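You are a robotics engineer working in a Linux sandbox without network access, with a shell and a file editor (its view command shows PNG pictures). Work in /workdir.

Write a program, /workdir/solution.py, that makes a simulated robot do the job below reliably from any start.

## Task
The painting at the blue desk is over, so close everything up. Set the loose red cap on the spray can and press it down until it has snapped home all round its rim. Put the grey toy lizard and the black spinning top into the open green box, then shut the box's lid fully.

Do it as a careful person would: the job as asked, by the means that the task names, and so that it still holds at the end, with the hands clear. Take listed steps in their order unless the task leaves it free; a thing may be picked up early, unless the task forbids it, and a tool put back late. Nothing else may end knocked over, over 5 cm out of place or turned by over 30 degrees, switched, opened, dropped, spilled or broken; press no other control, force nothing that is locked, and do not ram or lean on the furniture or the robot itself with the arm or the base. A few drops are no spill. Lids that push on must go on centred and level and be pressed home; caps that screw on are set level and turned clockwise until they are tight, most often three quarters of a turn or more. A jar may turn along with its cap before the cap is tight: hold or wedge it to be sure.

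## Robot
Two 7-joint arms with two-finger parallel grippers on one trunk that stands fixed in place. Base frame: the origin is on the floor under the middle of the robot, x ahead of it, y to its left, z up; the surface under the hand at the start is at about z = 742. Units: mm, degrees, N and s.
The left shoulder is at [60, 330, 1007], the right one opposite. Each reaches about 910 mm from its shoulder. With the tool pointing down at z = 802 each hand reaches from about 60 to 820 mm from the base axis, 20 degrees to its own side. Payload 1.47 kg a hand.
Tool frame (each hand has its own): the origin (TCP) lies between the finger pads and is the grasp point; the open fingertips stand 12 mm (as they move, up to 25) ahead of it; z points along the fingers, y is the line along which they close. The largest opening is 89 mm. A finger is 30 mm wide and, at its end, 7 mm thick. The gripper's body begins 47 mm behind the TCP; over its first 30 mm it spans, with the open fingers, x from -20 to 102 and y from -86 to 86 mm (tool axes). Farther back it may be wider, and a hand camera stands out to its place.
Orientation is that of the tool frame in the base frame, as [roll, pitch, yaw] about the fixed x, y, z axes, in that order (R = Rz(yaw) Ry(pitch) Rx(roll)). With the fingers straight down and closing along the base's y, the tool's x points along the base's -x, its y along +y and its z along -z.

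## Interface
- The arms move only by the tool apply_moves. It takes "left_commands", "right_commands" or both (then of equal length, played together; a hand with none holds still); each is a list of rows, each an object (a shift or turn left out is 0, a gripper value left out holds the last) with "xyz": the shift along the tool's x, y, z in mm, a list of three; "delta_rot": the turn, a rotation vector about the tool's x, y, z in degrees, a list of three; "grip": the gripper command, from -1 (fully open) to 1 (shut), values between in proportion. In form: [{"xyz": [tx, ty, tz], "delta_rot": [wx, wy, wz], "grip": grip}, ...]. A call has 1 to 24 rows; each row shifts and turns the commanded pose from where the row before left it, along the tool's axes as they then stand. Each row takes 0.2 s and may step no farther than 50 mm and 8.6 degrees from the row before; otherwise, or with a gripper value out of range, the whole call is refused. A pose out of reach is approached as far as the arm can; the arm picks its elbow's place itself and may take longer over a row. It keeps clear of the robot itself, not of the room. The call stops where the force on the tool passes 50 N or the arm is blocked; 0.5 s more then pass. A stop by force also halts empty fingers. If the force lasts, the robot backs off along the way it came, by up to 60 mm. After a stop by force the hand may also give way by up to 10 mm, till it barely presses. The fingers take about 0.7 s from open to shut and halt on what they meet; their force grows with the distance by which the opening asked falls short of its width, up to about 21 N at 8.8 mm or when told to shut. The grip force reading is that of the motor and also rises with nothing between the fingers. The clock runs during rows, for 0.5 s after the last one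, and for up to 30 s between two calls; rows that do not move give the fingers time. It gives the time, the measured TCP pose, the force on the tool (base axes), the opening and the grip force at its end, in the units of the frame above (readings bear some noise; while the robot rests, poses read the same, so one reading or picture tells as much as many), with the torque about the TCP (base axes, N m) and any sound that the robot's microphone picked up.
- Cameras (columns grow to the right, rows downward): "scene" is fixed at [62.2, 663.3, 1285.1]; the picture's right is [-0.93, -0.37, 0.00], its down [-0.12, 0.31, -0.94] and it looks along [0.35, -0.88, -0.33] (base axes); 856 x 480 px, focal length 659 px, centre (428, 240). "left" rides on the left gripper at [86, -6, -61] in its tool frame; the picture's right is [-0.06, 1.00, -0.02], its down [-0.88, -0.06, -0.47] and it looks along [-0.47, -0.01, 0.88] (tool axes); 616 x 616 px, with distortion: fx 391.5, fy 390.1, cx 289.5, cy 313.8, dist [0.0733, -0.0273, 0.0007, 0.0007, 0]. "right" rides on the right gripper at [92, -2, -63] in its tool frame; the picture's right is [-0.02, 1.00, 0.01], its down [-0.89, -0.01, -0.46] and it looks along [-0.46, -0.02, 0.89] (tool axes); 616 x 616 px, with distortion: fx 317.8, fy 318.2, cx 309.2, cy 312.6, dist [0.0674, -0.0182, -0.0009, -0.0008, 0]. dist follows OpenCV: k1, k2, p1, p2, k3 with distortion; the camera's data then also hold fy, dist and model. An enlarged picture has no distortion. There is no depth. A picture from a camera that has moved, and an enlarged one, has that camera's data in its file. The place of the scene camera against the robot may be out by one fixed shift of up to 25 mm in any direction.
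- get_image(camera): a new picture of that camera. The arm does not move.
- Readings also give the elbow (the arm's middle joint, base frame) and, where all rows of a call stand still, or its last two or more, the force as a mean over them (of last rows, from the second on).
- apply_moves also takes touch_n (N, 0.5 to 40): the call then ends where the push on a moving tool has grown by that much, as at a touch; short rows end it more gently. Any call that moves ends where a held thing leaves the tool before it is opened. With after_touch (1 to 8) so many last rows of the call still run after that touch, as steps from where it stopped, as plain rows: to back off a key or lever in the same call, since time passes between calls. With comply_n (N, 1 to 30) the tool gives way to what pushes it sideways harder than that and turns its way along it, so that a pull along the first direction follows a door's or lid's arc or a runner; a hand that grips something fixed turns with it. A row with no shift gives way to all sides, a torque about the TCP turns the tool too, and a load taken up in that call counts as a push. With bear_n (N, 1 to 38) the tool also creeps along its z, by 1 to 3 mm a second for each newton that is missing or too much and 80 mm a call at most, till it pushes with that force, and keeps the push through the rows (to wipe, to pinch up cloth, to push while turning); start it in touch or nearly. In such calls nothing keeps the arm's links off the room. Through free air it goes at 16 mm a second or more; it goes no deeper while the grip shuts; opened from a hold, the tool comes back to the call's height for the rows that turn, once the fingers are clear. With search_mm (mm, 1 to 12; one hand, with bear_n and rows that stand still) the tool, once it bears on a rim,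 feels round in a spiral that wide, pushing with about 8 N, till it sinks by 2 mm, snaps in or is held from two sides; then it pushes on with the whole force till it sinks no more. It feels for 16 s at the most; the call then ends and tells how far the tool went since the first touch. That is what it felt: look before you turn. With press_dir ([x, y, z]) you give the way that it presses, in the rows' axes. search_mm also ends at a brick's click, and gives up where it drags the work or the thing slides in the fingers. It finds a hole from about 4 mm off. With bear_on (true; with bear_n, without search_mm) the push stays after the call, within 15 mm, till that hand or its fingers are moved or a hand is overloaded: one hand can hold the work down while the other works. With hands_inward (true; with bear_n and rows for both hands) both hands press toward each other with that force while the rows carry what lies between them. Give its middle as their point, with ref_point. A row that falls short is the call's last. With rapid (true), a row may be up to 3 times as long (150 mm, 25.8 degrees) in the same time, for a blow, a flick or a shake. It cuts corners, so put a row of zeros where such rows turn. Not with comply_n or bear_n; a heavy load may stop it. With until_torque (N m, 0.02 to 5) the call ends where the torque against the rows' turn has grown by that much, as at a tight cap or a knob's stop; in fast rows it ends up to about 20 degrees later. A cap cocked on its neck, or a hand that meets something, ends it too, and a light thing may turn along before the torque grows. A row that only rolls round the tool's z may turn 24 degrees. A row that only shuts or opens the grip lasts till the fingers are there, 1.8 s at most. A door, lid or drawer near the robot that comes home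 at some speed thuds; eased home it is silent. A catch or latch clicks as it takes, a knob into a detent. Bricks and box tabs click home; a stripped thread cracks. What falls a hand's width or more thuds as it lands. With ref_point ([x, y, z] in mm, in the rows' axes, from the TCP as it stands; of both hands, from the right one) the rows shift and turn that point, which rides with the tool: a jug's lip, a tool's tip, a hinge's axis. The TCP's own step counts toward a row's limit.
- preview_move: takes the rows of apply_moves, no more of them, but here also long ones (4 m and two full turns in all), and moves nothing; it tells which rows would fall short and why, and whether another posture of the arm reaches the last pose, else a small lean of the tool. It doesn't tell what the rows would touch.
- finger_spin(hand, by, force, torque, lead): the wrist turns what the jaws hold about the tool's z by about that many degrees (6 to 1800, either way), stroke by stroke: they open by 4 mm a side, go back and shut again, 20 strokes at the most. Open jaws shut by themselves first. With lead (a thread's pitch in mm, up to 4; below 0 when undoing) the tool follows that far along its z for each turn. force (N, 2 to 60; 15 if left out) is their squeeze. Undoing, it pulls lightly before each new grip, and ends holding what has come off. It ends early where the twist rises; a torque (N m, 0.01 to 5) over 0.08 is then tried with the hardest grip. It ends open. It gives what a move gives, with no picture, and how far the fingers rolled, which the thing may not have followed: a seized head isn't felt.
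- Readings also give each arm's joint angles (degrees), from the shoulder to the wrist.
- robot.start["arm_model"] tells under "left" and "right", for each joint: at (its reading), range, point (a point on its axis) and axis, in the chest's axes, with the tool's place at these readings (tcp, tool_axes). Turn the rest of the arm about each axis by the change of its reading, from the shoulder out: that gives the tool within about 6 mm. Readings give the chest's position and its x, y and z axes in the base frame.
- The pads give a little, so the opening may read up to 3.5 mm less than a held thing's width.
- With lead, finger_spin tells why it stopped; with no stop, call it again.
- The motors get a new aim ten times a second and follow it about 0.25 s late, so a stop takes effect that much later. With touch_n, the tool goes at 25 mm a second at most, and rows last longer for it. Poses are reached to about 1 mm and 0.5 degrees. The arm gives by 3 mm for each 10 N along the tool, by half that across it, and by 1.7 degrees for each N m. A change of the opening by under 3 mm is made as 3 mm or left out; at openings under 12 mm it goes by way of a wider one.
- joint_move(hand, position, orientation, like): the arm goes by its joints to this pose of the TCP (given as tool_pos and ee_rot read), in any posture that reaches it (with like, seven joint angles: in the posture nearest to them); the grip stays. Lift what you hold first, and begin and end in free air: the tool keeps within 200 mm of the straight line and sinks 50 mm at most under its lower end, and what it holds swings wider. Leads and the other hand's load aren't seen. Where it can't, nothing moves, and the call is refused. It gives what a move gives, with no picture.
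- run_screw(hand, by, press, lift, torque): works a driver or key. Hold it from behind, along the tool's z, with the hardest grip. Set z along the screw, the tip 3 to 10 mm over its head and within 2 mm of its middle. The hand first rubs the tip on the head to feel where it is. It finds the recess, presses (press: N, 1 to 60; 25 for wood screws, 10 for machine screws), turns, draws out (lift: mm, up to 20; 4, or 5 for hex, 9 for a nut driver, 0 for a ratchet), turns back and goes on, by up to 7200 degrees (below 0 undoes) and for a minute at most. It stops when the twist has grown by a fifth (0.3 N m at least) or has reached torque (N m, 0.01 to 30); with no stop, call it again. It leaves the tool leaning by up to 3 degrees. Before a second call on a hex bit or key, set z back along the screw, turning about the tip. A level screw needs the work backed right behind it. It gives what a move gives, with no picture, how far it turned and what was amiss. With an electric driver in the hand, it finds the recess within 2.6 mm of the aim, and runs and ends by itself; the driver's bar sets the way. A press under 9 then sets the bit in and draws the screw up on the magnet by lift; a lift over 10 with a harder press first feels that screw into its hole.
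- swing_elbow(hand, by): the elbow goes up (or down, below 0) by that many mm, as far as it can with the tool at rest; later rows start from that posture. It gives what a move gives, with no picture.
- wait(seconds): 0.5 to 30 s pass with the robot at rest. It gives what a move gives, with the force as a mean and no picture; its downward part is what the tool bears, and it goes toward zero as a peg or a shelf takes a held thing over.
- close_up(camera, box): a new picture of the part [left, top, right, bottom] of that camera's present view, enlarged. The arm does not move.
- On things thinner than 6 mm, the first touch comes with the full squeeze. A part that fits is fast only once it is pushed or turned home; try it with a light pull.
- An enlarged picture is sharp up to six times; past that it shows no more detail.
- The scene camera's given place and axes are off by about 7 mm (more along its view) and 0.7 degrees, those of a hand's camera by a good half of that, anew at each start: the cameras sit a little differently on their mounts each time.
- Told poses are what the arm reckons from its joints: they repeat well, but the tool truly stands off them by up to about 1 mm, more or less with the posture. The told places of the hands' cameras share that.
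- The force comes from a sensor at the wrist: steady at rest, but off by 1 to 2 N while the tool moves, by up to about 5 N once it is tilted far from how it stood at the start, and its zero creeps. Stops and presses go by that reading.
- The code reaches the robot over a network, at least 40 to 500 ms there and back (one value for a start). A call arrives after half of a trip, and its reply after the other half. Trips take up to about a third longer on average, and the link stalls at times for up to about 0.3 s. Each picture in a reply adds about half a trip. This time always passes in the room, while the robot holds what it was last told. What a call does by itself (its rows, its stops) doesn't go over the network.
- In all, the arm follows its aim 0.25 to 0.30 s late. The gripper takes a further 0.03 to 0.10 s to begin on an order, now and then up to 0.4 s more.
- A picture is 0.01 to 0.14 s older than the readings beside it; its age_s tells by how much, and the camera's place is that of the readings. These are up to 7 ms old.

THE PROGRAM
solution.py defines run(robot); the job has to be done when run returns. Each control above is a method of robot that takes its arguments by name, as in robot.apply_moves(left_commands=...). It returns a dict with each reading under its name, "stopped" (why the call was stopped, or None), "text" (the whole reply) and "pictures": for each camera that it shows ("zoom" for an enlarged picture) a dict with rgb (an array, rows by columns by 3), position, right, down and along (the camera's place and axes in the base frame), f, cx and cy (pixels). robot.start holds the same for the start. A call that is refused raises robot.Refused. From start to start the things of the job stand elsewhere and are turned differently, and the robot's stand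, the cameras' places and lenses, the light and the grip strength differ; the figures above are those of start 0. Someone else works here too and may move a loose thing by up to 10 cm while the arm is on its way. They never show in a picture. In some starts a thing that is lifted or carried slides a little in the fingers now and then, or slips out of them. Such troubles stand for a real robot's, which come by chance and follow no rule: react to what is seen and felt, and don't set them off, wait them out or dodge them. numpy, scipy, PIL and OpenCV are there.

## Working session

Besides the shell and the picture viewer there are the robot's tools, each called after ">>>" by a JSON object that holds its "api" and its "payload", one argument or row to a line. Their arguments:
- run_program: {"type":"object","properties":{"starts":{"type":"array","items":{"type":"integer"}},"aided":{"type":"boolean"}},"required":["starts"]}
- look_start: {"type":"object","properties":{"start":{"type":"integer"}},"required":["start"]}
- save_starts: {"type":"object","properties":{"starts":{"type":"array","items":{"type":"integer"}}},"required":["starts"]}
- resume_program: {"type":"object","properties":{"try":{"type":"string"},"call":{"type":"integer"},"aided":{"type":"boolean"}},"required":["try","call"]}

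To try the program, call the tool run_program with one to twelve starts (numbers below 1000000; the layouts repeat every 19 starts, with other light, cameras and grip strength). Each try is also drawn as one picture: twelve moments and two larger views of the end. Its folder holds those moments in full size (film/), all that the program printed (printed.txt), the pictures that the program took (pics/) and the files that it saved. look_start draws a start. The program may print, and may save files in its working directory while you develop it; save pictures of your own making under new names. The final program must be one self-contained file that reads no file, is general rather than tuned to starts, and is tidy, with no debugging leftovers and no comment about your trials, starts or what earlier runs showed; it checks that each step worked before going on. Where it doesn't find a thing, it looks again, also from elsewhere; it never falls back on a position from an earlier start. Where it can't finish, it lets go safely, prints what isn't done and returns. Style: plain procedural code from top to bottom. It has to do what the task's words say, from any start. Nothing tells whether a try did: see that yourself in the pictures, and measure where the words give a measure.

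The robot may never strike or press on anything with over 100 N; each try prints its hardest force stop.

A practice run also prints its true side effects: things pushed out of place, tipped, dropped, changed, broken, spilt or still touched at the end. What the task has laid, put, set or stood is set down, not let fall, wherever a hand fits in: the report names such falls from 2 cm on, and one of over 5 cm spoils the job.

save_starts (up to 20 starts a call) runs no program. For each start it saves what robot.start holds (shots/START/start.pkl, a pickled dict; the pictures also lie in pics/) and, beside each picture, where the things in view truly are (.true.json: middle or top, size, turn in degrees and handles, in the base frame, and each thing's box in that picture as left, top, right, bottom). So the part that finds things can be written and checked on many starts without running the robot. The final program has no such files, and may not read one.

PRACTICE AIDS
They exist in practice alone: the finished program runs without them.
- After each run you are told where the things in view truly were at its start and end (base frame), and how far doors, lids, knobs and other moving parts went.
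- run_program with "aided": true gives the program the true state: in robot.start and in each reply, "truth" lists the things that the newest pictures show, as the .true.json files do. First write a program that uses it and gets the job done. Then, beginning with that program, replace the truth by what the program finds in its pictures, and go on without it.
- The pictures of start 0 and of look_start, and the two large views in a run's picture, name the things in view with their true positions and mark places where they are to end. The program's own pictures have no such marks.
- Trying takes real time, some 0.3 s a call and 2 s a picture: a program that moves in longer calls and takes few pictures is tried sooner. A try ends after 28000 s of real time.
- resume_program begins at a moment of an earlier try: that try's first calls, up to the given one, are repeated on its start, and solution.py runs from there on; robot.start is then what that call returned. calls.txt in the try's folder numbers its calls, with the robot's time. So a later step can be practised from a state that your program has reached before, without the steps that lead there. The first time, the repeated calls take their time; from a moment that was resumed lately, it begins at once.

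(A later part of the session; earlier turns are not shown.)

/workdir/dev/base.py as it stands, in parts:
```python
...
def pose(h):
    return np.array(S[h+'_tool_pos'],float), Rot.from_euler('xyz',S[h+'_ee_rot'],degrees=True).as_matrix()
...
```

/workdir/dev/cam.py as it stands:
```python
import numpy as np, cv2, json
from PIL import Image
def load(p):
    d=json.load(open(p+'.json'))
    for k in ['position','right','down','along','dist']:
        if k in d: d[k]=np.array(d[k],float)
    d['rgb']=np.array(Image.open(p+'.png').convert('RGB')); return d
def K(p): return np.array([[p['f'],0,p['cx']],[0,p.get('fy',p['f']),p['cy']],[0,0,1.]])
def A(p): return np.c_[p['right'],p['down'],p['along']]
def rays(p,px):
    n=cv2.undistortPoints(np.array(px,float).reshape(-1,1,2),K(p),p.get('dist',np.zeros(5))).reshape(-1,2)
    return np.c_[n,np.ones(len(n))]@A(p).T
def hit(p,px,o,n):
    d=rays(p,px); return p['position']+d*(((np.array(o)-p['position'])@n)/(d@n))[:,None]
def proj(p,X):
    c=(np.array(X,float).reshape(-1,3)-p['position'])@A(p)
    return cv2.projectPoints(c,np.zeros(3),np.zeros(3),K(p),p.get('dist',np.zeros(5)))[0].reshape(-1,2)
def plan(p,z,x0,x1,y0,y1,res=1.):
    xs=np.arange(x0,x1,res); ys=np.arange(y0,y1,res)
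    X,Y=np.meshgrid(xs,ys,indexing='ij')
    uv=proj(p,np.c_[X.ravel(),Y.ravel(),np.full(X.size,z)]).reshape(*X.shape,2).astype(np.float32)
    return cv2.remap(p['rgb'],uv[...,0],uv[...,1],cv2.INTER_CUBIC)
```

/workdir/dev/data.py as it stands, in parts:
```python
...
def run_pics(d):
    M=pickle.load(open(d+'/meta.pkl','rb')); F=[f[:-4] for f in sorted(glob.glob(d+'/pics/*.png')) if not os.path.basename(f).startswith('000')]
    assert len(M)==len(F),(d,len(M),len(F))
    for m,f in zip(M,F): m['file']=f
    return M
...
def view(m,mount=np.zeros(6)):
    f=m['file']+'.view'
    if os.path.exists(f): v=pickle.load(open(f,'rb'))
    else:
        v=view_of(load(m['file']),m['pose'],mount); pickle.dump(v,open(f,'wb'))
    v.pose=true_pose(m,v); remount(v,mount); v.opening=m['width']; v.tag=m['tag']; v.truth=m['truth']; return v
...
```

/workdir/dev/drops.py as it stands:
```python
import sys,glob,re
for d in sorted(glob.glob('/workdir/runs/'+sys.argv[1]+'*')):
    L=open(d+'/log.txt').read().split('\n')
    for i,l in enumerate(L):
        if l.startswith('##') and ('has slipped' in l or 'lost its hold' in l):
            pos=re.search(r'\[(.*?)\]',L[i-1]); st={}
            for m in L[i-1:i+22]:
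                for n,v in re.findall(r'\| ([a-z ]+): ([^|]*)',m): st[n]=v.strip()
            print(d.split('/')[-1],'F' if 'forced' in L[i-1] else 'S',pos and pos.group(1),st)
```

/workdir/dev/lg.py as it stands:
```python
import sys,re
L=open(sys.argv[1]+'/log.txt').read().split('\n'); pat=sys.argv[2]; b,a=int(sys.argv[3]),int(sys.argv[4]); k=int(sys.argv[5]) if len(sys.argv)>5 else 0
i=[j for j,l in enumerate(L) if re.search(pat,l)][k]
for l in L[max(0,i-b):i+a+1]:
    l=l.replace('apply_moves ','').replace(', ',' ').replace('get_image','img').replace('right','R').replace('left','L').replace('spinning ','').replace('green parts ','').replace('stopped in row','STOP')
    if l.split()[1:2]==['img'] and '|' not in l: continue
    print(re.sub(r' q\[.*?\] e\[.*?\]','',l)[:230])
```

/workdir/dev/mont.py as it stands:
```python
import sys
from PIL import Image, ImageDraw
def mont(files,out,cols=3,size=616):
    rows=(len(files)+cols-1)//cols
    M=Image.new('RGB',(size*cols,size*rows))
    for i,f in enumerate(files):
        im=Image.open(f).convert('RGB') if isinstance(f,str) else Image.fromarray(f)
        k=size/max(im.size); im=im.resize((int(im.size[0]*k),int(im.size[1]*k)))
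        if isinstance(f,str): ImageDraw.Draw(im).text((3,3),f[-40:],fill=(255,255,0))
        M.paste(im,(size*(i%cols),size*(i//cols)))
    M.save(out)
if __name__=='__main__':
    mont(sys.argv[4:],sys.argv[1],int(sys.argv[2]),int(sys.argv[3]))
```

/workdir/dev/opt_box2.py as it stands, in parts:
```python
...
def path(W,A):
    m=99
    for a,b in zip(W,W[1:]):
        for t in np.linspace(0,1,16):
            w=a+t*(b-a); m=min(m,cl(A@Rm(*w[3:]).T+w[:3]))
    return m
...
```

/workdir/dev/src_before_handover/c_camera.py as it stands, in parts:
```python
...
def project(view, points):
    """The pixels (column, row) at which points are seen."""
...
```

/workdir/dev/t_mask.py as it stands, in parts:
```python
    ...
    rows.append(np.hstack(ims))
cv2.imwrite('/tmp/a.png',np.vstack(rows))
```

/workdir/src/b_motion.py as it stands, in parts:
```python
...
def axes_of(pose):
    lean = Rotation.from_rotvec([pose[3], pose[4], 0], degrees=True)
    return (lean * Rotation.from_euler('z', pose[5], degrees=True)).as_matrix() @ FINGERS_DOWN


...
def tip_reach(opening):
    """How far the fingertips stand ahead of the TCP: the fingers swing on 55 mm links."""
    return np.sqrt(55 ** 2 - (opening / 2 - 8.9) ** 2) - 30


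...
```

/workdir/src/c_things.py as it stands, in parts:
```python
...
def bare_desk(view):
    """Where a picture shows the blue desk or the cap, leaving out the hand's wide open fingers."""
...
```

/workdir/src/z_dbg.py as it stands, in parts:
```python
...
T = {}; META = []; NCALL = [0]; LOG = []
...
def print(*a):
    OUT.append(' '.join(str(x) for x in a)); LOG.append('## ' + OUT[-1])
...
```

>>> {"api": "run_program", "payload": {
  "starts": [31,33,36,38],
  "aided": true
}}

```text
start 31: the program ran to its end; ended at 1408 s after 806 calls; force stops 0; side effects: spinner on the floor; picture: runs/025_start31/film.png
truly, at the start (base frame, mm): spray can middle [423.0, 91.0, 838.0], turned 114.0 degrees; toy lizard middle [727.0, -393.0, 749.0], turned -66.0 degrees; green parts box inside top [437.0, -90.0, 747.0], turned -84.0 degrees; spinning top middle [700.0, -243.0, 770.0], turned -47.0 degrees; green parts box lid middle [486.0, -85.0, 914.0], turned to 112.0 degrees (shut 0.0, open 112.0); green parts box middle [435.0, -90.0, 802.0], turned -84.0 degrees; spool feeder dry button middle [564.0, -130.0, 779.0], slid to -0.0 (shut 0.0, open 3.0); spool feeder lid middle [707.0, 67.0, 936.0], turned to -0.0 degrees (shut 0.0, open 72.0); filament spool middle [719.0, -64.0, 867.0], turned 1.0 degrees; lid middle [474.0, 212.0, 771.0], turned -84.0 degrees; model tower middle [564.0, -450.0, 777.0], turned -79.0 degrees; gantry lead middle [537.0, 309.0, 824.0]
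truly, at the end (base frame, mm): spray can middle [425.0, 90.0, 838.0], turned 114.0 degrees; green parts box inside top [437.0, -90.0, 748.0], turned -84.0 degrees; spinning top middle [245.0, -113.0, 18.0], turned -127.0 degrees; green parts box lid middle [486.0, -85.0, 914.0], turned to 112.0 degrees (shut 0.0, open 112.0); toy lizard middle [651.0, -370.0, 749.0], turned -29.0 degrees; model tower middle [564.0, -450.0, 777.0], turned -79.0 degrees; model tree middle [615.0, -489.0, 781.0], turned -39.0 degrees; brass nozzle middle [708.0, -292.0, 752.0], turned -71.0 degrees; nozzle tray middle [704.0, -266.0, 758.0], turned -81.0 degrees; black tray middle [594.0, -493.0, 769.0], turned -79.0 degrees; relief picture middle [789.0, -476.0, 791.0], turned -112.0 degrees; lid middle [425.0, 90.0, 925.0], turned -84.0 degrees; spool feeder dry button middle [564.0, -130.0, 779.0], slid to -0.0 (shut 0.0, open 3.0); open printer preheat button middle [413.0, 328.0, 770.0], slid to -0.0 (shut 0.0, open 3.0); open printer stop button middle [413.0, 356.0, 770.0], slid to -0.0 (shut 0.0, open 3.0); gantry lead middle [537.0, 309.0, 824.0]
truly, parts that move: green parts box lid turns from 0 (shut) to 112 (open) degrees: 112 at the start, 112 to 112 on the way, 112 at the end; spool feeder dry button slides from 0 (shut) to 3 (open) mm: -0 at the start, -0 to -0 on the way, -0 at the end; spool feeder lid turns from 0 (shut) to 72 (open) degrees: -0 at the start, -0 to -0 on the way, -0 at the end; open printer preheat button slides from 0 (shut) to 3 (open) mm: -0 at the start, -0 to -0 on the way, -0 at the end; open printer stop button slides from 0 (shut) to 3 (open) mm: -0 at the start, -0 to -0 on the way, -0 at the end; open printer start button slides from 0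 (shut) to 3 (open) mm: -0 at the start, -0 to -0 on the way, -0 at the end; open printer power switch turns from 0 (shut) to 50 (open) degrees: 50 at the start, 50 to 50 on the way, 50 at the end; open printer next file button slides from 0 (shut) to 3 (open) mm: -0 at the start, -0 to -0 on the way, -0 at the end

start 33: the program ran to its end; ended at 894 s after 567 calls; force stops 0; side effects: none; picture: runs/025_start33/film.png
truly, at the start (base frame, mm): spray can middle [374.0, 219.0, 830.0], turned -70.0 degrees; toy lizard middle [790.0, -313.0, 752.0], turned -64.0 degrees; green parts box inside top [469.0, -55.0, 751.0], turned -78.0 degrees; spinning top middle [759.0, -176.0, 773.0], turned -49.0 degrees; green parts box lid middle [515.0, -45.0, 921.0], turned to 108.4 degrees (shut 0.0, open 112.0); green parts box middle [467.0, -55.0, 806.0], turned -78.0 degrees; spool feeder dry button middle [602.0, -79.0, 782.0], slid to -0.0 (shut 0.0, open 3.0); lid middle [517.0, 198.0, 771.0], turned -56.0 degrees; filament spool middle [750.0, 2.0, 870.0], turned 6.0 degrees; spool feeder lid middle [725.0, 131.0, 939.0], turned to -0.0 degrees (shut 0.0, open 72.0); model tower middle [662.0, -376.0, 780.0], turned -109.0 degrees; gantry lead middle [534.0, 356.0, 827.0]; open printer preheat button middle [409.0, 363.0, 773.0], slid to -0.0 (shut 0.0, open 3.0); toy lizard middle [711.0, -309.0, 752.0], turned -24.0 degrees; nozzle tray middle [754.0, -199.0, 761.0], turned -102.0 degrees; brass nozzle middle [748.0, -225.0, 755.0], turned -92.0 degrees
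truly, at the end (base frame, mm): spray can middle [378.0, 218.0, 830.0], turned -70.0 degrees; toy lizard middle [791.0, -389.0, 752.0], turned -76.0 degrees; spinning top middle [759.0, -175.0, 773.0], turned -49.0 degrees; green parts box lid middle [515.0, -45.0, 921.0], turned to 108.4 degrees (shut 0.0, open 112.0); lid middle [378.0, 218.0, 907.0], turned -56.0 degrees; filament spool middle [750.0, 2.0, 870.0], turned 6.0 degrees; nozzle tray middle [754.0, -199.0, 761.0], turned -102.0 degrees; brass nozzle middle [748.0, -225.0, 755.0], turned -92.0 degrees; toy lizard middle [710.0, -310.0, 752.0], turned -25.0 degrees; relief picture middle [864.0, -330.0, 793.0], turned -84.0 degrees; open printer preheat button middle [409.0, 363.0, 773.0], slid to -0.0 (shut 0.0, open 3.0); spool feeder dry button middle [602.0, -79.0, 782.0], slid to -0.0 (shut 0.0, open 3.0); open printer stop button middle [406.0, 391.0, 773.0], slid to -0.0 (shut 0.0, open 3.0); gantry lead middle [534.0, 356.0, 827.0]; light bar middle [897.0, -476.0, 878.0], turned -55.0 degrees; open printer start button middle [403.0, 419.0, 773.0], slid to -0.0 (shut 0.0, open 3.0)
truly, parts that move: green parts box lid turns from 0 (shut) to 112 (open) degrees: 108.4 at the start, 108.4 to 108.4 on the way, 108.4 at the end; spool feeder dry button slides from 0 (shut) to 3 (open) mm: -0 at the start, -0 to -0 on the way, -0 at the end; spool feeder lid turns from 0 (shut) to 72 (open) degrees: -0 at the start, -0 to -0 on the way, -0 at the end; open printer preheat button slides from 0 (shut) to 3 (open) mm: -0 at the start, -0 to -0 on the way, -0 at the end; open printer stop button slides from 0 (shut) to 3 (open) mm: -0 at the start, -0 to -0 on the way, -0 at the end; open printer start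 button slides from 0 (shut) to 3 (open) mm: -0 at the start, -0 to -0 on the way, -0 at the end; open printer next file button slides from 0 (shut) to 3 (open) mm: -0 at the start, -0 to -0 on the way, -0 at the end; open printer power switch turns from 0 (shut) to 50 (open) degrees: 50 at the start, 50 to 50 on the way, 50 at the end

start 36: the program ran to its end; ended at 1221 s after 653 calls; force stops 0; side effects: none; picture: runs/025_start36/film.png
truly, at the start (base frame, mm): spray can middle [262.0, 127.0, 840.0], turned 8.0 degrees; toy lizard middle [642.0, -393.0, 755.0], turned -71.0 degrees; green parts box inside top [350.0, -100.0, 753.0], turned -93.0 degrees; spinning top middle [641.0, -241.0, 776.0], turned -155.0 degrees; green parts box lid middle [402.0, -103.0, 927.0], turned to 112.0 degrees (shut 0.0, open 112.0); spool feeder lid middle [615.0, 63.0, 942.0], turned to -0.0 degrees (shut 0.0, open 72.0); lid middle [403.0, 185.0, 775.0], turned -69.0 degrees; filament spool middle [626.0, 108.0, 872.0], turned 1.0 degrees; gantry lead middle [448.0, 300.0, 829.0]; filament spool middle [624.0, 196.0, 872.0], turned -180.0 degrees; filament spool middle [629.0, -68.0, 872.0], turned 1.0 degrees; filament spool middle [627.0, 20.0, 872.0], turned 1.0 degrees; spool feeder dry button middle [475.0, -136.0, 784.0], slid to -0.0 (shut 0.0, open 3.0); green parts box middle [347.0, -100.0, 810.0], turned -93.0 degrees; spool feeder middle [614.0, 55.0, 813.0], turned -89.0 degrees; open printer preheat button middle [320.0, 321.0, 775.0], slid to -0.0 (shut 0.0, open 3.0)
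truly, at the end (base frame, mm): spray can middle [263.0, 126.0, 840.0], turned 8.0 degrees; green parts box inside top [351.0, -99.0, 753.0], turned -93.0 degrees; spinning top middle [352.0, -127.0, 775.0], turned 121.0 degrees; green parts box lid middle [351.0, -99.0, 855.0], turned to -0.0 degrees (shut 0.0, open 112.0); lid middle [263.0, 126.0, 925.0], turned -70.0 degrees; green parts box middle [348.0, -99.0, 810.0], turned -93.0 degrees; gantry lead middle [448.0, 300.0, 829.0]; spool feeder dry button middle [475.0, -136.0, 784.0], slid to -0.0 (shut 0.0, open 3.0); open printer preheat button middle [320.0, 321.0, 775.0], slid to -0.0 (shut 0.0, open 3.0); open printer stop button middle [319.0, 349.0, 775.0], slid to -0.0 (shut 0.0, open 3.0); open printer start button middle [319.0, 377.0, 775.0], slid to -0.0 (shut 0.0, open 3.0); open printer next file button middle [318.0, 405.0, 775.0], slid to -0.0 (shut 0.0, open 3.0); filament spool middle [629.0, -68.0, 872.0], turned 1.0 degrees; spool feeder lid middle [615.0, 63.0, 942.0], turned to -0.0 degrees (shut 0.0, open 72.0); open printer gantry middle [548.0, 540.0, 997.0], slid to -0.0 (shut -112.0, open 100.0); filament tube middle [536.0, 555.0, 1174.0]
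truly, parts that move: green parts box lid turns from 0 (shut) to 112 (open) degrees: 112 at the start, -0 to 112 on the way, -0 at the end; spool feeder lid turns from 0 (shut) to 72 (open) degrees: -0 at the start, -0 to -0 on the way, -0 at the end; spool feeder dry button slides from 0 (shut) to 3 (open) mm: -0 at the start, -0 to -0 on the way, -0 at the end; open printer preheat button slides from 0 (shut) to 3 (open) mm: -0 at the start, -0 to -0 on the way, -0 at the end; open printer stop button slides from 0 (shut) to 3 (open) mm: -0 at the start, -0 to -0 on the way, -0 at the end; open printer start button slides from 0 (shut) to 3 (open) mm: -0 at the start, -0 to -0 on the way, -0 at the end; open printer next file button slides from 0 (shut) to 3 (open) mm: -0 at the start, -0 to -0 on the way, -0 at the end; open printer gantry slides from -112 (shut) to 100 (open) mm: -0 at the start, -0 to -0 on the way, -0 at the end

start 38: the program ran to its end; ended at 993 s after 639 calls; force stops 0; side effects: tower was pushed out of place; picture: runs/025_start38/film.png
truly, at the start (base frame, mm): spray can middle [459.0, 45.0, 828.0], turned 94.0 degrees; toy lizard middle [676.0, -421.0, 747.0], turned -72.0 degrees; green parts box inside top [395.0, -129.0, 745.0], turned -93.0 degrees; spinning top middle [667.0, -259.0, 768.0], turned -53.0 degrees; green parts box lid middle [446.0, -132.0, 917.0], turned to 112.0 degrees (shut 0.0, open 112.0); spool feeder lid middle [674.0, 38.0, 934.0], turned to -0.0 degrees (shut 0.0, open 72.0); lid middle [453.0, 137.0, 766.0], turned -96.0 degrees; spool feeder dry button middle [524.0, -154.0, 776.0], slid to -0.0 (shut 0.0, open 3.0); green parts box middle [393.0, -129.0, 801.0],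 turned -93.0 degrees; filament spool middle [681.0, -93.0, 864.0], turned -2.0 degrees; filament spool middle [684.0, -5.0, 864.0], turned -2.0 degrees; filament spool middle [686.0, 83.0, 864.0], turned -2.0 degrees; gantry lead middle [521.0, 281.0, 821.0]; model tower middle [560.0, -472.0, 774.0], turned -92.0 degrees; toy lizard middle [602.0, -396.0, 747.0], turned -32.0 degrees; filament spool middle [688.0, 171.0, 864.0], turned 177.0 degrees
truly, at the end (base frame, mm): spray can middle [462.0, 44.0, 828.0], turned 93.0 degrees; toy lizard middle [681.0, -482.0, 747.0], turned -91.0 degrees; green parts box inside top [395.0, -129.0, 745.0], turned -93.0 degrees; spinning top middle [667.0, -259.0, 768.0], turned -53.0 degrees; green parts box lid middle [446.0, -132.0, 917.0], turned to 112.0 degrees (shut 0.0, open 112.0); model tower middle [604.0, -462.0, 774.0], turned -89.0 degrees; relief picture middle [762.0, -465.0, 787.0], turned -88.0 degrees; model tree middle [620.0, -508.0, 778.0], turned -47.0 degrees; model tower middle [622.0, -552.0, 774.0], turned -9.0 degrees; black tray middle [587.0, -510.0, 767.0], turned -86.0 degrees; light bar middle [817.0, -590.0, 872.0], turned -94.0 degrees; toy lizard middle [602.0, -396.0, 747.0], turned -32.0 degrees; brass nozzle middle [679.0, -314.0, 749.0], turned -65.0 degrees; nozzle tray middle [672.0, -288.0, 755.0], turned -75.0 degrees; open printer preheat button middle [390.0, 310.0, 767.0], slid to -0.0 (shut 0.0, open 3.0); open printer stop button middle [391.0, 338.0, 767.0], slid to -0.0 (shut 0.0, open 3.0)
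truly, parts that move: green parts box lid turns from 0 (shut) to 112 (open) degrees: 112 at the start, 112 to 112 on the way, 112 at the end; spool feeder lid turns from 0 (shut) to 72 (open) degrees: -0 at the start, -0 to -0 on the way, -0 at the end; spool feeder dry button slides from 0 (shut) to 3 (open) mm: -0 at the start, -0 to -0 on the way, -0 at the end; open printer preheat button slides from 0 (shut) to 3 (open) mm: -0 at the start, -0 to -0 on the way, -0 at the end; open printer stop button slides from 0 (shut) to 3 (open) mm: -0 at the start, -0 to -0 on the way, -0 at the end; open printer start button slides from 0 (shut) to 3 (open) mm: -0 at the start, -0 to -0 on the way, -0 at the end; open printer next file button slides from 0 (shut) to 3 (open) mm: -0 at the start, -0 to -0 on the way, -0 at the end; open printer power switch turns from 0 (shut) to 50 (open) degrees: 50 at the start, 50 to 50 on the way, 50 at the end
```

```bash
cd /workdir/dev && python sm.py 025; python drops.py 025
```

```text
025_start31 Fcap100 Fcan79 G(472,211 y28 l10 w69) cap100 cap96 cap86 L can45 held(0.4 -0.3 -0.9 -0 0.3 98) f10.3 p-3.5snap cap90 h9.6 cap90 Fbox94 Fbox92 box86 c0 Fliz85 G(720,-379 y114 l0 w40) liz81 liz74 f4.2 liz65 forced <<SLIP>>
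   Fbox86 box85 c0 Fliz83 G(711,-384 y118 l0 w40) liz78 liz75 f14.9 <<the fingers do not get round the lizard>>
   Fbox75 box85 c0 Fliz86 G(722,-403 y116 l0 w40) liz81 liz72 f4.3 liz72 forced <<SLIP>>
   Fbox90 box87 c0 Fliz85 G(441,-272 y54 l0 w40) liz75 liz67 f4.5 liz68 box77 box86 c9 Fbox93 box88 c8 Ftop81 G(700,-242 y75 l10 w50) top87! top82 top72 forced <<SLIP>>
   Fbox73 box86 c9 Ftop53(t75) G(641,-361 y51 l10 w50) top21! <<the top is not where it should be>>
   Fbox93 box84 c9 Ftop46(t65) G(633,-360 y61 l10 w50) top25 <<the top is not where it should be>>
   Fbox78 box85 c8 Ftop40(t72) <<the top is not found>>
   Fbox80 box86 c8 Ftop51(t185) G(645,-370 y75 l10 w22) top31 top26! <<the top is not where it should be>>
   Fbox84 box85 c8 Ftop64(t73) G(301,-248 y178 l10 w50) top30 top51 top22 <<the top is not where it should be>>
   <<Not done>>
025_start33 Fcap100 Fcan86 G(514,197 y20 l20 w61) cap100 cap100 cap94 L(-10,0/-20,0) can46! held(0.7 -0.4 -1.1 0.2 0 94) f10.8 p-1.8snap cap100 h8.9 cap100! Fbox87 Fbox84 box75 c0 Fliz82 G(780,-301 y114 l1 w40) liz67! liz73 f7.9 liz52 <<the fingers have missed the lizard>>
   Fbox80 box75 c0 Fliz83 G(772,-281 y114 l0 w15) liz70! liz70 f4.8 liz4 <<the lizard is not where it should be>>
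   Fbox89 box74 c0 Fliz52 G(776,-375 y114 l0 w40) liz70 f5.3 liz66 f42.8 <<the fingers do not get round the lizard>>
   Fbox86 box74 c0 Fliz58(t179) G(744,-224 y66 l0 w40) liz22 <<the lizard is not where it should be>>
   Fbox71 box75 c0 Fliz57(t179) G(754,-206 y62 l0 w40) liz23! <<the lizard is not where it should be>>
   <<Not done>>
025_start36 Fcap97 Fcan83 G(400,182 y52 l20 w67) cap100 cap96 cap85 L can47 held(0.4 -0.5 -0.7 0.2 -0.2 80) f10.5 p-1.2snap cap77 h9.2 cap77 Fbox85 Fbox83 box84 c0 Fliz88 G(635,-377 y110 l0 w40) liz84 liz74 f4.0 liz50 <<SLIP>>
   Fbox85 box84 c0 Fliz87 G(456,-286 y56 l0 w40) liz84 liz74 f4.6 liz64 <<SLIP>>
   Fbox66 box84 c8 Ftop48(t180) G(558,-372 y75 l10 w22) top29 <<the top is not where it should be>>
   Fbox84 box88 c8 Ftop85 G(368,-288 y75 l10 w50) top81 top86 top68 box72 f12.1 box81 c30 Fbox84 f18.6 p-4.7click box85 <<Done: th>>
025_start38 Fcap100 Fcan91 G(447,139 y-20 l30 w63) cap100 cap100 cap86 L can50! held(0.3 -0.3 -1.2 -0.7 -0.9 90) f11.9 p-3.3snap cap95 h9.7 cap95 Fbox92 Fbox88 box77 c0 Fliz88 G(669,-405 y108 l0 w40) liz80 liz9! <<the lizard is not where it should be>>
   Fbox90 box78 c0 Fliz85 G(670,-458 y108 l0 w40) liz76 liz70 f46.3 <<the fingers do not get round the lizard>>
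   Fbox87 box75 c0 Fliz85 G(677,-477 y108 l0 w40) liz76 liz61 f9.0 liz63 <<the fingers have missed the lizard>>
   Fbox89 box77 c0 Fliz79 G(657,-462 y108 l0 w40) liz78 f4.2 liz62 f30.4 <<the fingers do not get round the lizard>>
   Fbox91 box77 c0 Fliz56 G(677,-506 y100 l0 w12) liz75 liz51 f14.3 <<the fingers do not get round the lizard>>
   Fbox90 box74 c0 Fliz87 G(682,-445 y90 l0 w15) liz82 liz79 f4.9 liz65 <<the fingers have missed the lizard>>
   Fbox87 box76 c0 Fliz86 G(680,-456 y90 l0 w40) liz79 liz68 f11.5 <<the fingers do not get round the lizard>>
   <<Not done>>
025_start31 F 698.4, -351.6, 842.9 {'grey': '720 -398 749 t0 y-63'}
025_start31 F 415.0, -183.8, 883.6 {'grey': '450 -262 749 t0 y53'}
025_start31 F 438.8, -269.0, 882.9 {'spinning top': '455 -282 766 t0 y-77'}
025_start31 F 410.1, -99.2, 910.5 {'spinning top': '245 -113 18 t71 y-127'}
025_start36 S 427.4, -288.2, 820.9 {'grey': '451 -300 755 t0 y-125'}
025_start36 S 374.4, -288.0, 820.4 {'grey': '371 -301 755 t0 y-161'}
025_start36 F 384.3, -296.1, 831.1 {'grey': '370 -301 755 t0 y-162'}
025_start36 F 324.9, -269.2, 888.5 {'grey': '332 -255 755 t0 y-106'}
025_start36 S 319.9, -90.7, 886.8 {}
025_start36 F 340.6, -277.2, 878.9 {'spinning top': '369 -289 772 t0 y174'}
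025_start36 F 367.8, -287.5, 893.0 {'spinning top': '368 -290 772 t0 y173'}
```

```bash
cd /workdir/dev && python lg.py ../runs/025_start38 'do not get round' 12 3 0 | cut -c1-190; python lg.py ../runs/025_start38 'have missed' 10 3 0 | cut -c1-190;  python lg.py ../runs/025_start33 'have missed' 16 3 0 | cut -c1-190
```

```text
254 R t381.1 [670.0 -460.0 914.2] [-180.0 -0.1 -72.2] w47.5 F[-0.1 0.0 0.2]  
255 R t383.5 [670.4 -458.3 871.8] [180.0 -0.1 -72.1] w47.5 F[-0.1 -0.1 0.5]  
##   conf pick_up lizard [ 1.3 -0.2 -0.2] 76
258 R t390.3 [671.7 -457.7 812.8] [-180.0 -0.1 -72.2] w47.5 F[0.2 0.0 0.0] STOP 8 (R hand): the force  | black tray: 579 -519 767 t0 y-91
##   conf pick_up lizard [ 0.3 -0.3  0.5] 70
261 R t394.8 [671.7 -458.7 807.3] [-179.8 0.2 -71.8] w47.5 F[0.1 0.0 2.8]   | black tray: 579 -520 767 t0 y-91
262 R t395.7 [671.9 -458.8 806.9] [179.7 -0.2 -71.8] w48.0 F[-0.2 1.5 5.0]  
263 R t396.9 [672.2 -459.1 806.9] [179.7 0.1 -72.4] w48.0 F[-0.7 0.9 7.0]  
264 R t398.1 [672.0 -459.4 807.0] [179.7 0.2 -72.4] w48.0 F[-0.5 0.1 1.8] STOP 3 (R hand): the force  | black tray: 579 -520 767 t0 y-92
##   feel pick_up 46.3
## stow: the fingers do not get round the lizard
265 R t400.1 [670.5 -458.9 914.1] [180.0 0.1 -72.3] w47.5 F[0.1 0.0 0.0]   | black tray: 579 -520 767 t0 y-91
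266 R t403.3 [405.3 -170.6 1055.0] [179.9 0.3 -138.6] w47.5 F[0.2 0.1 0.2]  
267 R t405.0 [405.2 -171.1 1055.1] [180.0 0.4 -139.2] w88.3 F[0.3 -0.1 0.3]  
##   conf pick_up lizard [ 0.7 -1.5  2.1] 61
308 R t467.2 [678.8 -479.2 805.1] [-179.9 0.0 -72.3] w48.4 F[0.1 0.0 0.3]  
309 R t468.1 [677.8 -478.9 805.1] [179.7 0.3 -71.7] w48.4 F[0.3 0.1 0.2]  
310 R t469.0 [677.8 -478.6 806.0] [-179.9 0.0 -72.3] w48.4 F[0.0 0.2 0.2]  
311 R t472.6 [678.0 -479.3 769.3] [179.9 0.0 -71.8] w48.4 F[0.0 -0.2 0.2] STOP 14 (R hand): the forc  | black tray: 578 -520 767 t0 y-91
##   feel pick_up 9.0
##   conf pick_up lizard [ 0.6 -0.8  0.3] 63
314 R t477.8 [678.6 -478.9 771.7] [180.0 -0.4 -71.7] w28.3 F[0.4 0.1 3.2]   | grey: 673 -475 747 t0 y-72
315 R t479.7 [677.6 -479.3 769.7] [179.8 -0.2 -71.7] w48.0 F[0.1 -0.2 0.0]   | grey: 663 -478 747 t0 y-72 | black tray: 577 -520 767 t0 y-91
## stow: the fingers have missed the lizard
316 R t481.8 [677.8 -478.5 899.7] [179.9 -0.3 -71.7] w48.0 F[0.0 -0.1 0.1]  
317 R t485.2 [389.3 -170.2 1055.6] [179.9 0.2 -133.3] w48.0 F[0.1 -0.3 0.3]  
318 R t486.5 [390.1 -170.4 1055.5] [179.9 0.1 -133.3] w88.3 F[0.0 -0.2 0.4]  
198 R t293.5 [779.7 -301.0 877.4] [-177.1 -0.9 -65.7] w48.5 F[0.0 -0.2 -0.1]  
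##   conf pick_up lizard [ 3.3  0.8 -0.9] 67
201 R t300.1 [782.9 -300.1 814.8] [-178.8 -0.8 -66.3] w48.5 F[-0.3 -0.1 -0.2]  
##   conf pick_up lizard [1.7 0.1 1.5] 73
204 R t304.4 [781.9 -301.4 810.4] [-178.3 -0.3 -65.7] w48.5 F[0.0 -0.1 -0.7]  
205 R t305.3 [782.9 -300.4 810.1] [-178.8 -0.8 -66.3] w47.9 F[-0.3 -0.3 -0.2]  
206 R t306.5 [782.5 -301.1 811.4] [-178.2 -0.6 -65.8] w48.5 F[-0.2 -0.8 -0.3]  
207 R t310.3 [782.8 -300.1 773.5] [-178.8 -0.5 -65.8] w48.5 F[0.0 -0.6 -0.3] STOP 16 (R hand): the forc 
##   feel pick_up 7.9
208 wait R   | black: 710 -310 752 t0 y-25
##   conf pick_up lizard [1.1 0.4 0.7] 52
210 R t314.7 [782.8 -299.9 776.7] [-178.9 -0.4 -65.7] w28.7 F[0.2 -0.6 4.5]   | grey: 792 -312 752 t0 y-66
211 R t317.1 [783.3 -300.0 776.7] [-179.0 -0.3 -65.7] w47.5 F[0.0 -0.4 -0.3]   | grey: 791 -313 752 t0 y-66
## stow: the fingers have missed the lizard
212 R t320.5 [781.6 -301.5 1026.4] [-168.2 -4.8 -66.5] w47.5 F[0.1 -0.4 0.0]  
213 R t323.9 [347.5 -169.7 1054.6] [-179.9 0.4 -118.9] w47.5 F[0.2 -0.4 -0.1]  
214 R t325.2 [347.8 -169.9 1054.5] [180.0 0.3 -118.9] w88.4 F[-0.1 -0.4 -0.2]  
```

```bash
cd /workdir/dev && export OMP_NUM_THREADS=1 && cat > pv.py <<'EOF'
from data import *
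# pv.py run:tagpart:i,j,k ...
ims=[]
for a in sys.argv[1:]:
    r,tag,I=a.split('/'); M=[m for m in run_pics(glob.glob('../runs/'+r)[0]) if tag in m['tag']]
    for i in I.split(','):
        m=M[int(i)]; im=cv2.imread(m['file']+'.png'); im=np.uint8((im/255.)**.65*255)[20:560,38:578]; im=cv2.resize(im,(400,400),interpolation=cv2.INTER_AREA)
        cv2.putText(im,f"{r} {m['call']}",(5,14),0,.5,(0,255,255)); ims.append(im)
while len(ims)%3: ims.append(ims[0]*0)
cv2.imwrite('/tmp/a.png',np.vstack([np.hstack(ims[i:i+3]) for i in range(0,len(ims),3)]))
EOF
python pv.py 025_start38/pick_up:liz/2,3,6 025_start33/pick_up:liz/1,2,7
```

```text
(no output)
```

View /tmp/a.png

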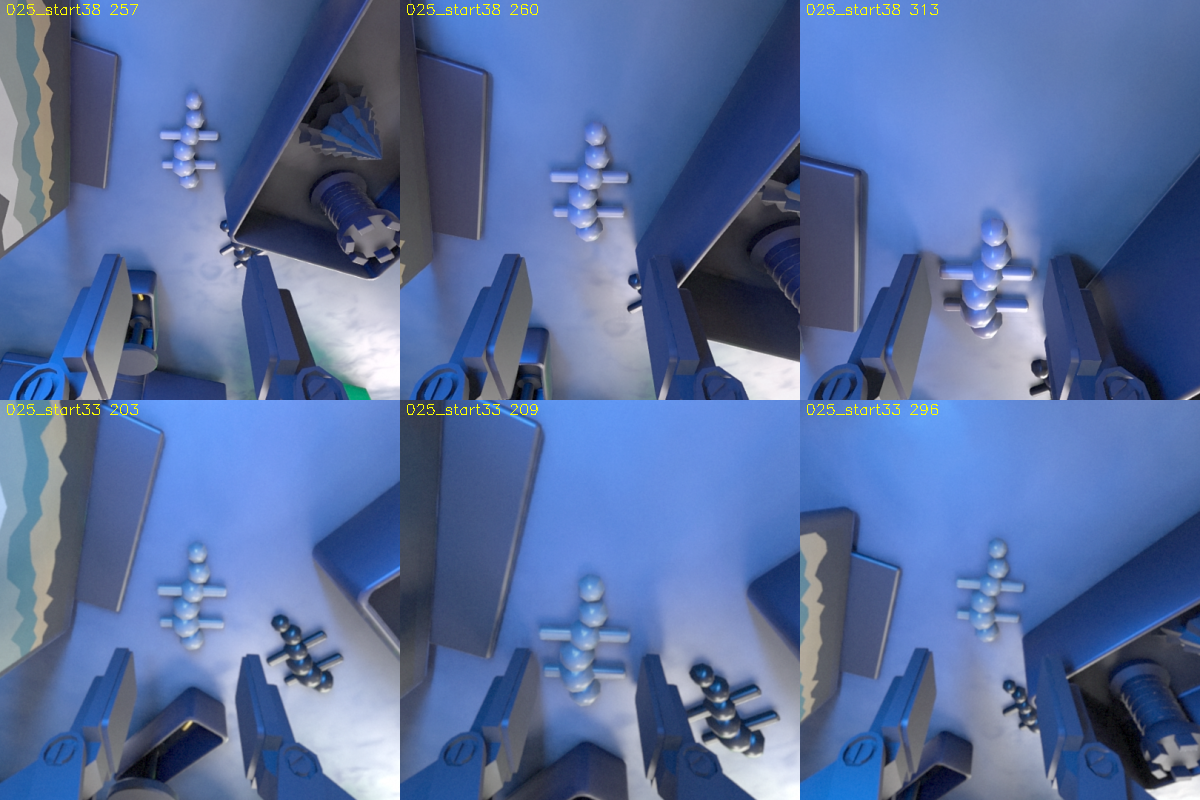

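```bash
cd /workdir/dev && export OMP_NUM_THREADS=1 && python lg.py ../runs/025_start38 'have missed' 6 0 1 | cut -c1-190; python - <<'EOF'
from data import *
import re
M=run_pics('../runs/025_start38'); T=[m for m in M if 'pick_up:liz' in m['tag']][0]['truth']
for k in T:
    if T[k]['centre'][1]<-200: print(k,{a:b for a,b in T[k].items() if a not in('name','tilt','box')})
# all lizard closings
for d in sorted(glob.glob('../runs/01[3-9]*')+glob.glob('../runs/025*')):
    L=open(d+'/log.txt').read().split('\n') if os.path.exists(d+'/log.txt') else []; o=[]
    for i,l in enumerate(L):
        if 'feel pick_up' in l and any('conf pick_up lizard' in x for x in L[i:i+4]):
            j=[k for k in range(i,i+6) if 'apply_moves' in L[k]]
            if j and 'not where' not in ''.join(L[i:j[0]]): o.append((l.split()[-1],re.search(r' w([\d.]+)',L[j[0]]).group(1)))
    if o: print(d[8:],*['/'.join(x) for x in o],end='; ')
EOF
```

```text
589 R t912.2 [683.2 -445.6 766.9] [179.9 0.0 -90.1] w25.6 F[-0.1 -0.1 0.6] STOP 15 (R hand): the forc 
##   feel pick_up 4.9
##   conf pick_up lizard [ 0.1 -0.3  0.9] 65
592 R t916.4 [682.1 -446.0 766.9] [-180.0 0.1 -90.1] w22.1 F[0.3 0.0 0.1]   | grey: 681 -482 747 t0 y-91
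593 R t917.9 [682.1 -446.0 766.9] [-180.0 0.1 -90.1] w24.8 F[0.3 0.2 0.1]  
## stow: the fingers have missed the lizard
grey {'centre': [676.0, -421.0, 747.0], 'size': [68.0, 40.0, 11.0], 'yaw': -72.0, 'foot_top_z': [741.0, 752.0]}Traceback (most recent call last):
  File "<stdin>", line 5, in <module>
KeyError: 'centre'
```

```bash
cd /workdir/dev && export OMP_NUM_THREADS=1 && python - <<'EOF'
from data import *
import re
M=run_pics('../runs/025_start38'); T=[m for m in M if 'pick_up:liz' in m['tag']][0]['truth']
for k in T:
    if T[k].get('centre',[0,0])[1]<-200: print(k,*[b for a,b in T[k].items() if a not in('name','tilt','box')])
# all lizard closings
for d in sorted(glob.glob('../runs/01[3-9]*')+glob.glob('../runs/025*')):
    L=open(d+'/log.txt').read().split('\n') if os.path.exists(d+'/log.txt') else []; o=[]
    for i,l in enumerate(L):
        if 'feel pick_up' in l and any('conf pick_up lizard' in x for x in L[i:i+4]):
            j=[k for k in range(i,i+6) if 'apply_moves' in L[k]]
            if j and 'not where' not in ''.join(L[i:j[0]]): o.append((l.split()[-1],re.search(r' w([\d.]+)',L[j[0]]).group(1)))
    if o: print(d[8:],*['/'.join(x) for x in o],end='; ')
print()
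# all moves of the lizard by the other person
for d in sorted(glob.glob('../runs/01[3-9]*')+glob.glob('../runs/025*')):
    if not os.path.exists(d+'/log.txt'): continue
    P=[np.array(x,float) for x in re.findall(r'grey: (\d+) (-?\d+) (\d+) t\d+ y(-?\d+)',open(d+'/log.txt').read())]
    for a,b in zip(P,P[1:]):
        if abs(a[2]-b[2])<2 and a[2]<760 and np.linalg.norm((a-b)[:2])>25 and b[0]>520: print(d[8:],np.int32(b-a)[[0,1,3]],end='; ')
M=run_pics('../runs/025_start38'); I=[i for i,m in enumerate(M) if m['tag']=='stow'][5:10]
ims=[]
for m in [M[I[0]-2]]+[M[i] for i in I]:
    v=view(m,M[-1]['mount']); b=np.uint8(bare_desk(v)); im=np.uint8((v.rgb[...,::-1]/255.)**.65*255); im[b==0]=im[b==0]*.6+np.array([0,60,60]); ims.append(cv2.resize(im,(420,420),interpolation=cv2.INTER_AREA))
cv2.imwrite('/tmp/a.png',np.vstack([np.hstack(ims[:3]),np.hstack(ims[3:])]))
EOF
```

```text
grey [676.0, -421.0, 747.0] [68.0, 40.0, 11.0] -72.0 [741.0, 752.0]
spinning top [667.0, -259.0, 768.0] [50.0, 50.0, 45.0] -53.0 [745.0, 790.0]
model tower [560.0, -565.0, 774.0] [38.0, 36.0, 58.0] -12.0 [745.0, 803.0]
black [602.0, -396.0, 747.0] [68.0, 40.0, 11.0] -32.0 [741.0, 752.0]
black tray [580.0, -519.0, 767.0] [167.0, 112.0, 50.0] -92.0 [741.0, 792.0]
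model tree [600.0, -520.0, 778.0] [40.0, 40.0, 66.0] -52.0 [745.0, 811.0]
nozzle tray [672.0, -288.0, 755.0] [100.0, 36.0, 28.0] -75.0 [741.0, 769.0]
relief picture [762.0, -465.0, 787.0] [141.0, 66.0, 90.0] -88.0 [742.0, 832.0]
brass nozzle [679.0, -314.0, 749.0] [21.0, 8.0, 8.0] -65.0 [745.0, 753.0]
light bar [817.0, -590.0, 872.0] [52.0, 52.0, 262.0] -94.0 [741.0, 1003.0]
016_start14 5.3/47.5; 016_start7 3.5/48.8; 017_start12 5.0/48.5 4.1/48.5; 017_start13 4.0/48.1; 017_start7 4.4/48.4; 017_start8 3.9/48.4 4.4/48.4; 017_start9 6.2/48.7 4.1/47.9; 018_start15 4.3/40.0; 018_start17 3.4/40.0; 018_start18 3.8/39.9; 018_start9 5.1/40.0; 019_start19 4.5/40.4 4.1/40.0 4.7/40.0; 025_start31 4.2/40.0 4.3/40.0 4.5/40.0; 025_start33 7.9/28.7 5.3/50.2; 025_start36 4.0/40.0 4.6/40.0 3.6/40.0 4.3/40.0 4.3/40.0; 025_start38 9.0/28.3 4.2/49.6 4.0/25.6 3.7/49.6 4.9/22.1; 
014_start14 [  3 -64  -3]; 014_start16 [ -9 -29   0]; 015_start4 [ 7 29  0]; 017_start12 [-30 -53  -2]; 017_start8 [47 82  0]; 018_start17 [ 11 -55  -1]; 018_start9 [37  9  0]; 019_start19 [ 15 -26   2]; 025_start33 [ -8 -75  -1]; 025_start38 [  1 -53  -1]; 
```

View /tmp/a.png

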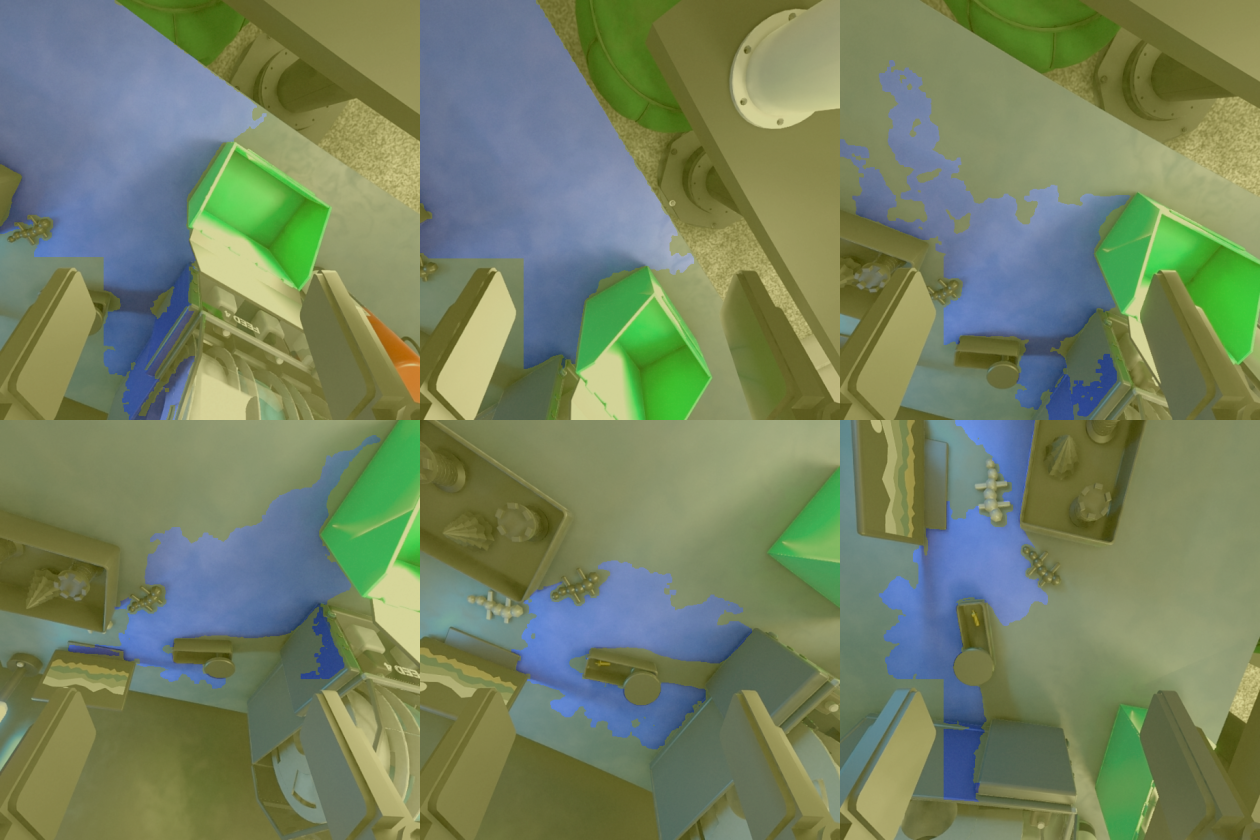

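```bash
cd /workdir/dev && export OMP_NUM_THREADS=1 && grep "black tray" ../runs/025_start38/log.txt | sed 's/apply_moves right//; s/, / /g; s/ q\[[^]]*\] e\[[^]]*\]//' | cut -c1-170 | sed -n 8,30p; grep -c . opt_box4.py; sed -n 1,60p opt_box4.py | cut -c1-220
```

```text
355  t543.0 [658.5 -463.9 814.7] [179.6 -0.1 -71.9] w48.4 F[0.2 0.0 1.2] stopped in row 8 (right hand): the force  | black tray: 578 -520 767 t0 y-91
358  t547.5 [659.4 -464.8 813.6] [179.8 0.0 -72.0] w49.6 F[-2.5 0.4 11.3]   | black tray: 579 -520 769 t2 y-91
359  t548.4 [657.9 -465.0 802.7] [-179.8 -0.4 -72.1] w50.9 F[-0.7 -1.2 6.3]   | black tray: 590 -517 781 t15 y-90
360  t549.3 [658.6 -462.3 803.5] [-179.8 0.4 -72.0] w50.4 F[0.0 -0.3 3.8]   | grey: 670 -480 747 t0 y-77 | black tray: 586 -514 767 t0 y-92
361  t551.5 [658.8 -462.6 791.3] [-179.7 0.4 -72.0] w51.1 F[0.7 -0.3 3.8] stopped in row 8 (right hand): the force  | grey: 673 -480 747 t0 y-80 | black tray: 591 -511 76
362  t553.6 [658.5 -461.3 910.0] [-179.7 0.4 -72.0] w48.4 F[-0.3 0.2 -0.4]   | black tray: 591 -511 767 t0 y-93
450  t692.7 [668.3 -444.8 816.3] [-179.7 0.3 -80.0] w25.6 F[-1.4 1.9 11.6]   | black tray: 593 -511 770 t4 y-93
451  t693.6 [666.9 -447.1 803.8] [179.7 -0.2 -80.3] w27.1 F[-0.3 -1.5 7.3]   | grey: 674 -480 747 t0 y-81 | black tray: 604 -511 785 t20 y-93
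452  t694.5 [667.2 -441.5 805.0] [180.0 0.1 -79.7] w26.8 F[-0.3 -0.3 4.7]   | grey: 675 -480 747 t0 y-83 | black tray: 603 -507 782 t18 y-92
453  t696.0 [667.6 -442.4 804.1] [180.0 0.1 -79.8] w26.4 F[1.5 -0.1 3.7] stopped in row 4 (right hand): the force  | grey: 683 -482 747 t0 y-90 | black tray: 600 -505 767
454  t698.2 [666.6 -441.2 923.4] [179.9 0.2 -79.7] w24.8 F[-0.2 0.5 0.3]   | black tray: 597 -505 767 t0 y-93
496  t762.5 [684.0 -467.5 813.6] [179.8 -0.1 -90.2] w49.6 F[-0.8 0.7 11.1]   | black tray: 599 -505 770 t4 y-93
497  t763.4 [682.5 -467.7 801.9] [-179.7 0.1 -89.6] w50.9 F[-0.3 -0.4 5.3]   | black tray: 607 -506 781 t16 y-93
498  t764.4 [682.3 -466.5 803.4] [179.8 0.3 -90.1] w49.2 F[1.1 0.4 1.0]   | black tray: 595 -508 767 t0 y-90
499  t767.6 [683.7 -467.0 773.1] [179.8 0.3 -90.1] w48.4 F[0.5 0.0 0.7] stopped in row 12 (right hand): the forc  | black tray: 589 -510 767 t0 y-87
545  t840.4 [683.8 -488.5 773.3] [179.9 0.0 -90.1] w48.4 F[0.2 0.1 -0.5] stopped in row 13 (right hand): the forc  | black tray: 588 -510 767 t0 y-87
638  t990.1 [680.9 -457.5 772.7] [179.9 -0.2 -90.0] w48.0 F[0.0 -0.2 -0.1] stopped in row 13 (right hand): the forc  | black tray: 587 -510 767 t0 y-86
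18
from opt_box2 import *
def row(u,v,z,p,r): return np.array([u,v,z,27,p,r],float)
an=np.linspace(0,6.28,30); C=np.c_[np.cos(an),np.sin(an),0*an]
def liz(s,w): t=tip(w)-3; return np.vstack([seg((s-34,0,t+1),(s+34,0,t+1)),seg((s-14,-20,t+1),(s-14,20,t+1)),seg((s+14,-20,t+1),(s+14,20,t+1))])
def side(sgn):
    t=tip(50)-8; ax=np.array([sgn*.945,0,.326]); e1=np.array([0,1,0]); e2=np.cross(ax,e1); c=np.cos(an)[:,None]*e1+np.sin(an)[:,None]*e2
    return np.vstack([25*c,11*c+41*ax])+[0,0,t]
def ev(x,cases):
    out=[]
    for w,Ob,z,b in cases:
        W=[row(u+.4*b,v,zz,p+.2*b,x[3]) for u,v,zz,p in((x[0],x[1],z,x[2]),(x[4],x[5],120,x[6]),(x[4]-17,x[5],170,x[6]))]
        out.append(min(path(W,np.vstack([HH[w],Ob])),cl(HH[w+7]@Rm(*W[0][3:]).T+W[0][:3])))
    return np.array(out)
HH={w:hand(w) for w in(12,19,22,29,40,47,50,57)}
LZ=[(40,liz(b,40),41,b) for b in(14,-14)]+[(12,liz(b,12),41,b) for b in(28.5,-28.5)]
TP=[(50,np.vstack([25*C+[0,0,18],11*C+[0,0,56]]),59,0),(22,np.vstack([11*C+[0,0,15],25*C+[0,0,58]]),63,0),(50,side(1),54,12),(50,side(-1),54,-12)]
r=differential_evolution(lambda x:-(ev(x,LZ)+[0,0,3,3]).min(),[(-8,4),(13,20),(8,16),(5,9),(-25,0),(0,20),(14,26)],seed=1,maxiter=15,popsize=6,polish=False); print(r.x,ev(r.x,LZ))
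r=differential_evolution(lambda x:-(ev(x,TP)+[0,1,3,3]).min(),[(-12,4),(-20,-15),(10,15),(-9,-4),(-28,0),(-20,5),(14,26)],seed=1,maxiter=15,popsize=6,polish=False); print(r.x,ev(r.x,TP))
```

```bash
cd /workdir/dev && export OMP_NUM_THREADS=1 && cat > seg.py <<'EOF'
from data import *
def bare2(view,thr=0.016,k=5):
    shade = cv2.GaussianBlur(np.log(np.float32(view.rgb) + 20), (0, 0), 1.3)
    steep = np.linalg.norm(np.gradient(shade, axis=(0, 1)), axis=(0, 3)) / 3 ** .5
    level = np.percentile(steep, 30)
    rough = ndimage.binary_propagation(steep > 8 * level, mask=steep > 2.8 * level)
    smooth = ~ndimage.maximum_filter(rough, 3)
    w=view.opening/2-3
    tips = [(15, 0, tip_reach(view.opening)+4), (-15, -w, 12), (-15, w, 12), (0, 0, -35)]
    (_, high), (left, _), (right, _), (_, low) = np.int32(project(view, view.pose[:3] + tips @ axes_of(view.pose).T))
    smooth[high:, :left] = smooth[high:, right:] = smooth[low:] = False
    patches, count = ndimage.label(ndimage.binary_opening(smooth, np.ones((k, k))))
    size = np.bincount(patches.ravel()); size[0]=0
    blue = ndimage.mean(shade[..., 2] - shade[..., 0], patches, range(count + 1))
    return ((size > size.max() / 4) & (blue > 0.25))[patches], rough, level
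if __name__=='__main__':
    ims=[]
    for r in sys.argv[1:]:
        M=run_pics('../runs/'+r); I=[i for i,m in enumerate(M) if m['tag']=='stow' and M[i+1]['tag'].startswith('pick')][1]
        for i in (I-1,I,I+1):
            v=view(M[i],M[-1]['mount']); b,ro,l=bare2(v); print(round(l*1000,1),end=' '); im=np.uint8((v.rgb[...,::-1]/255.)**.65*255); im[~b]=im[~b]*.6+np.array([0,60,60]); im[ro]=im[ro]*.5+np.array([0,0,120]); ims.append(cv2.resize(im,(400,400),interpolation=cv2.INTER_AREA)[:360])
    cv2.imwrite('/tmp/a.png',np.vstack([np.hstack(ims[i:i+3]) for i in range(0,len(ims),3)]))
EOF
python seg.py 025_start38 025_start33 018_start17
```

```text
4.4 4.1 5.2 4.8 5.5 5.4 5.3 5.8 6.5 
```

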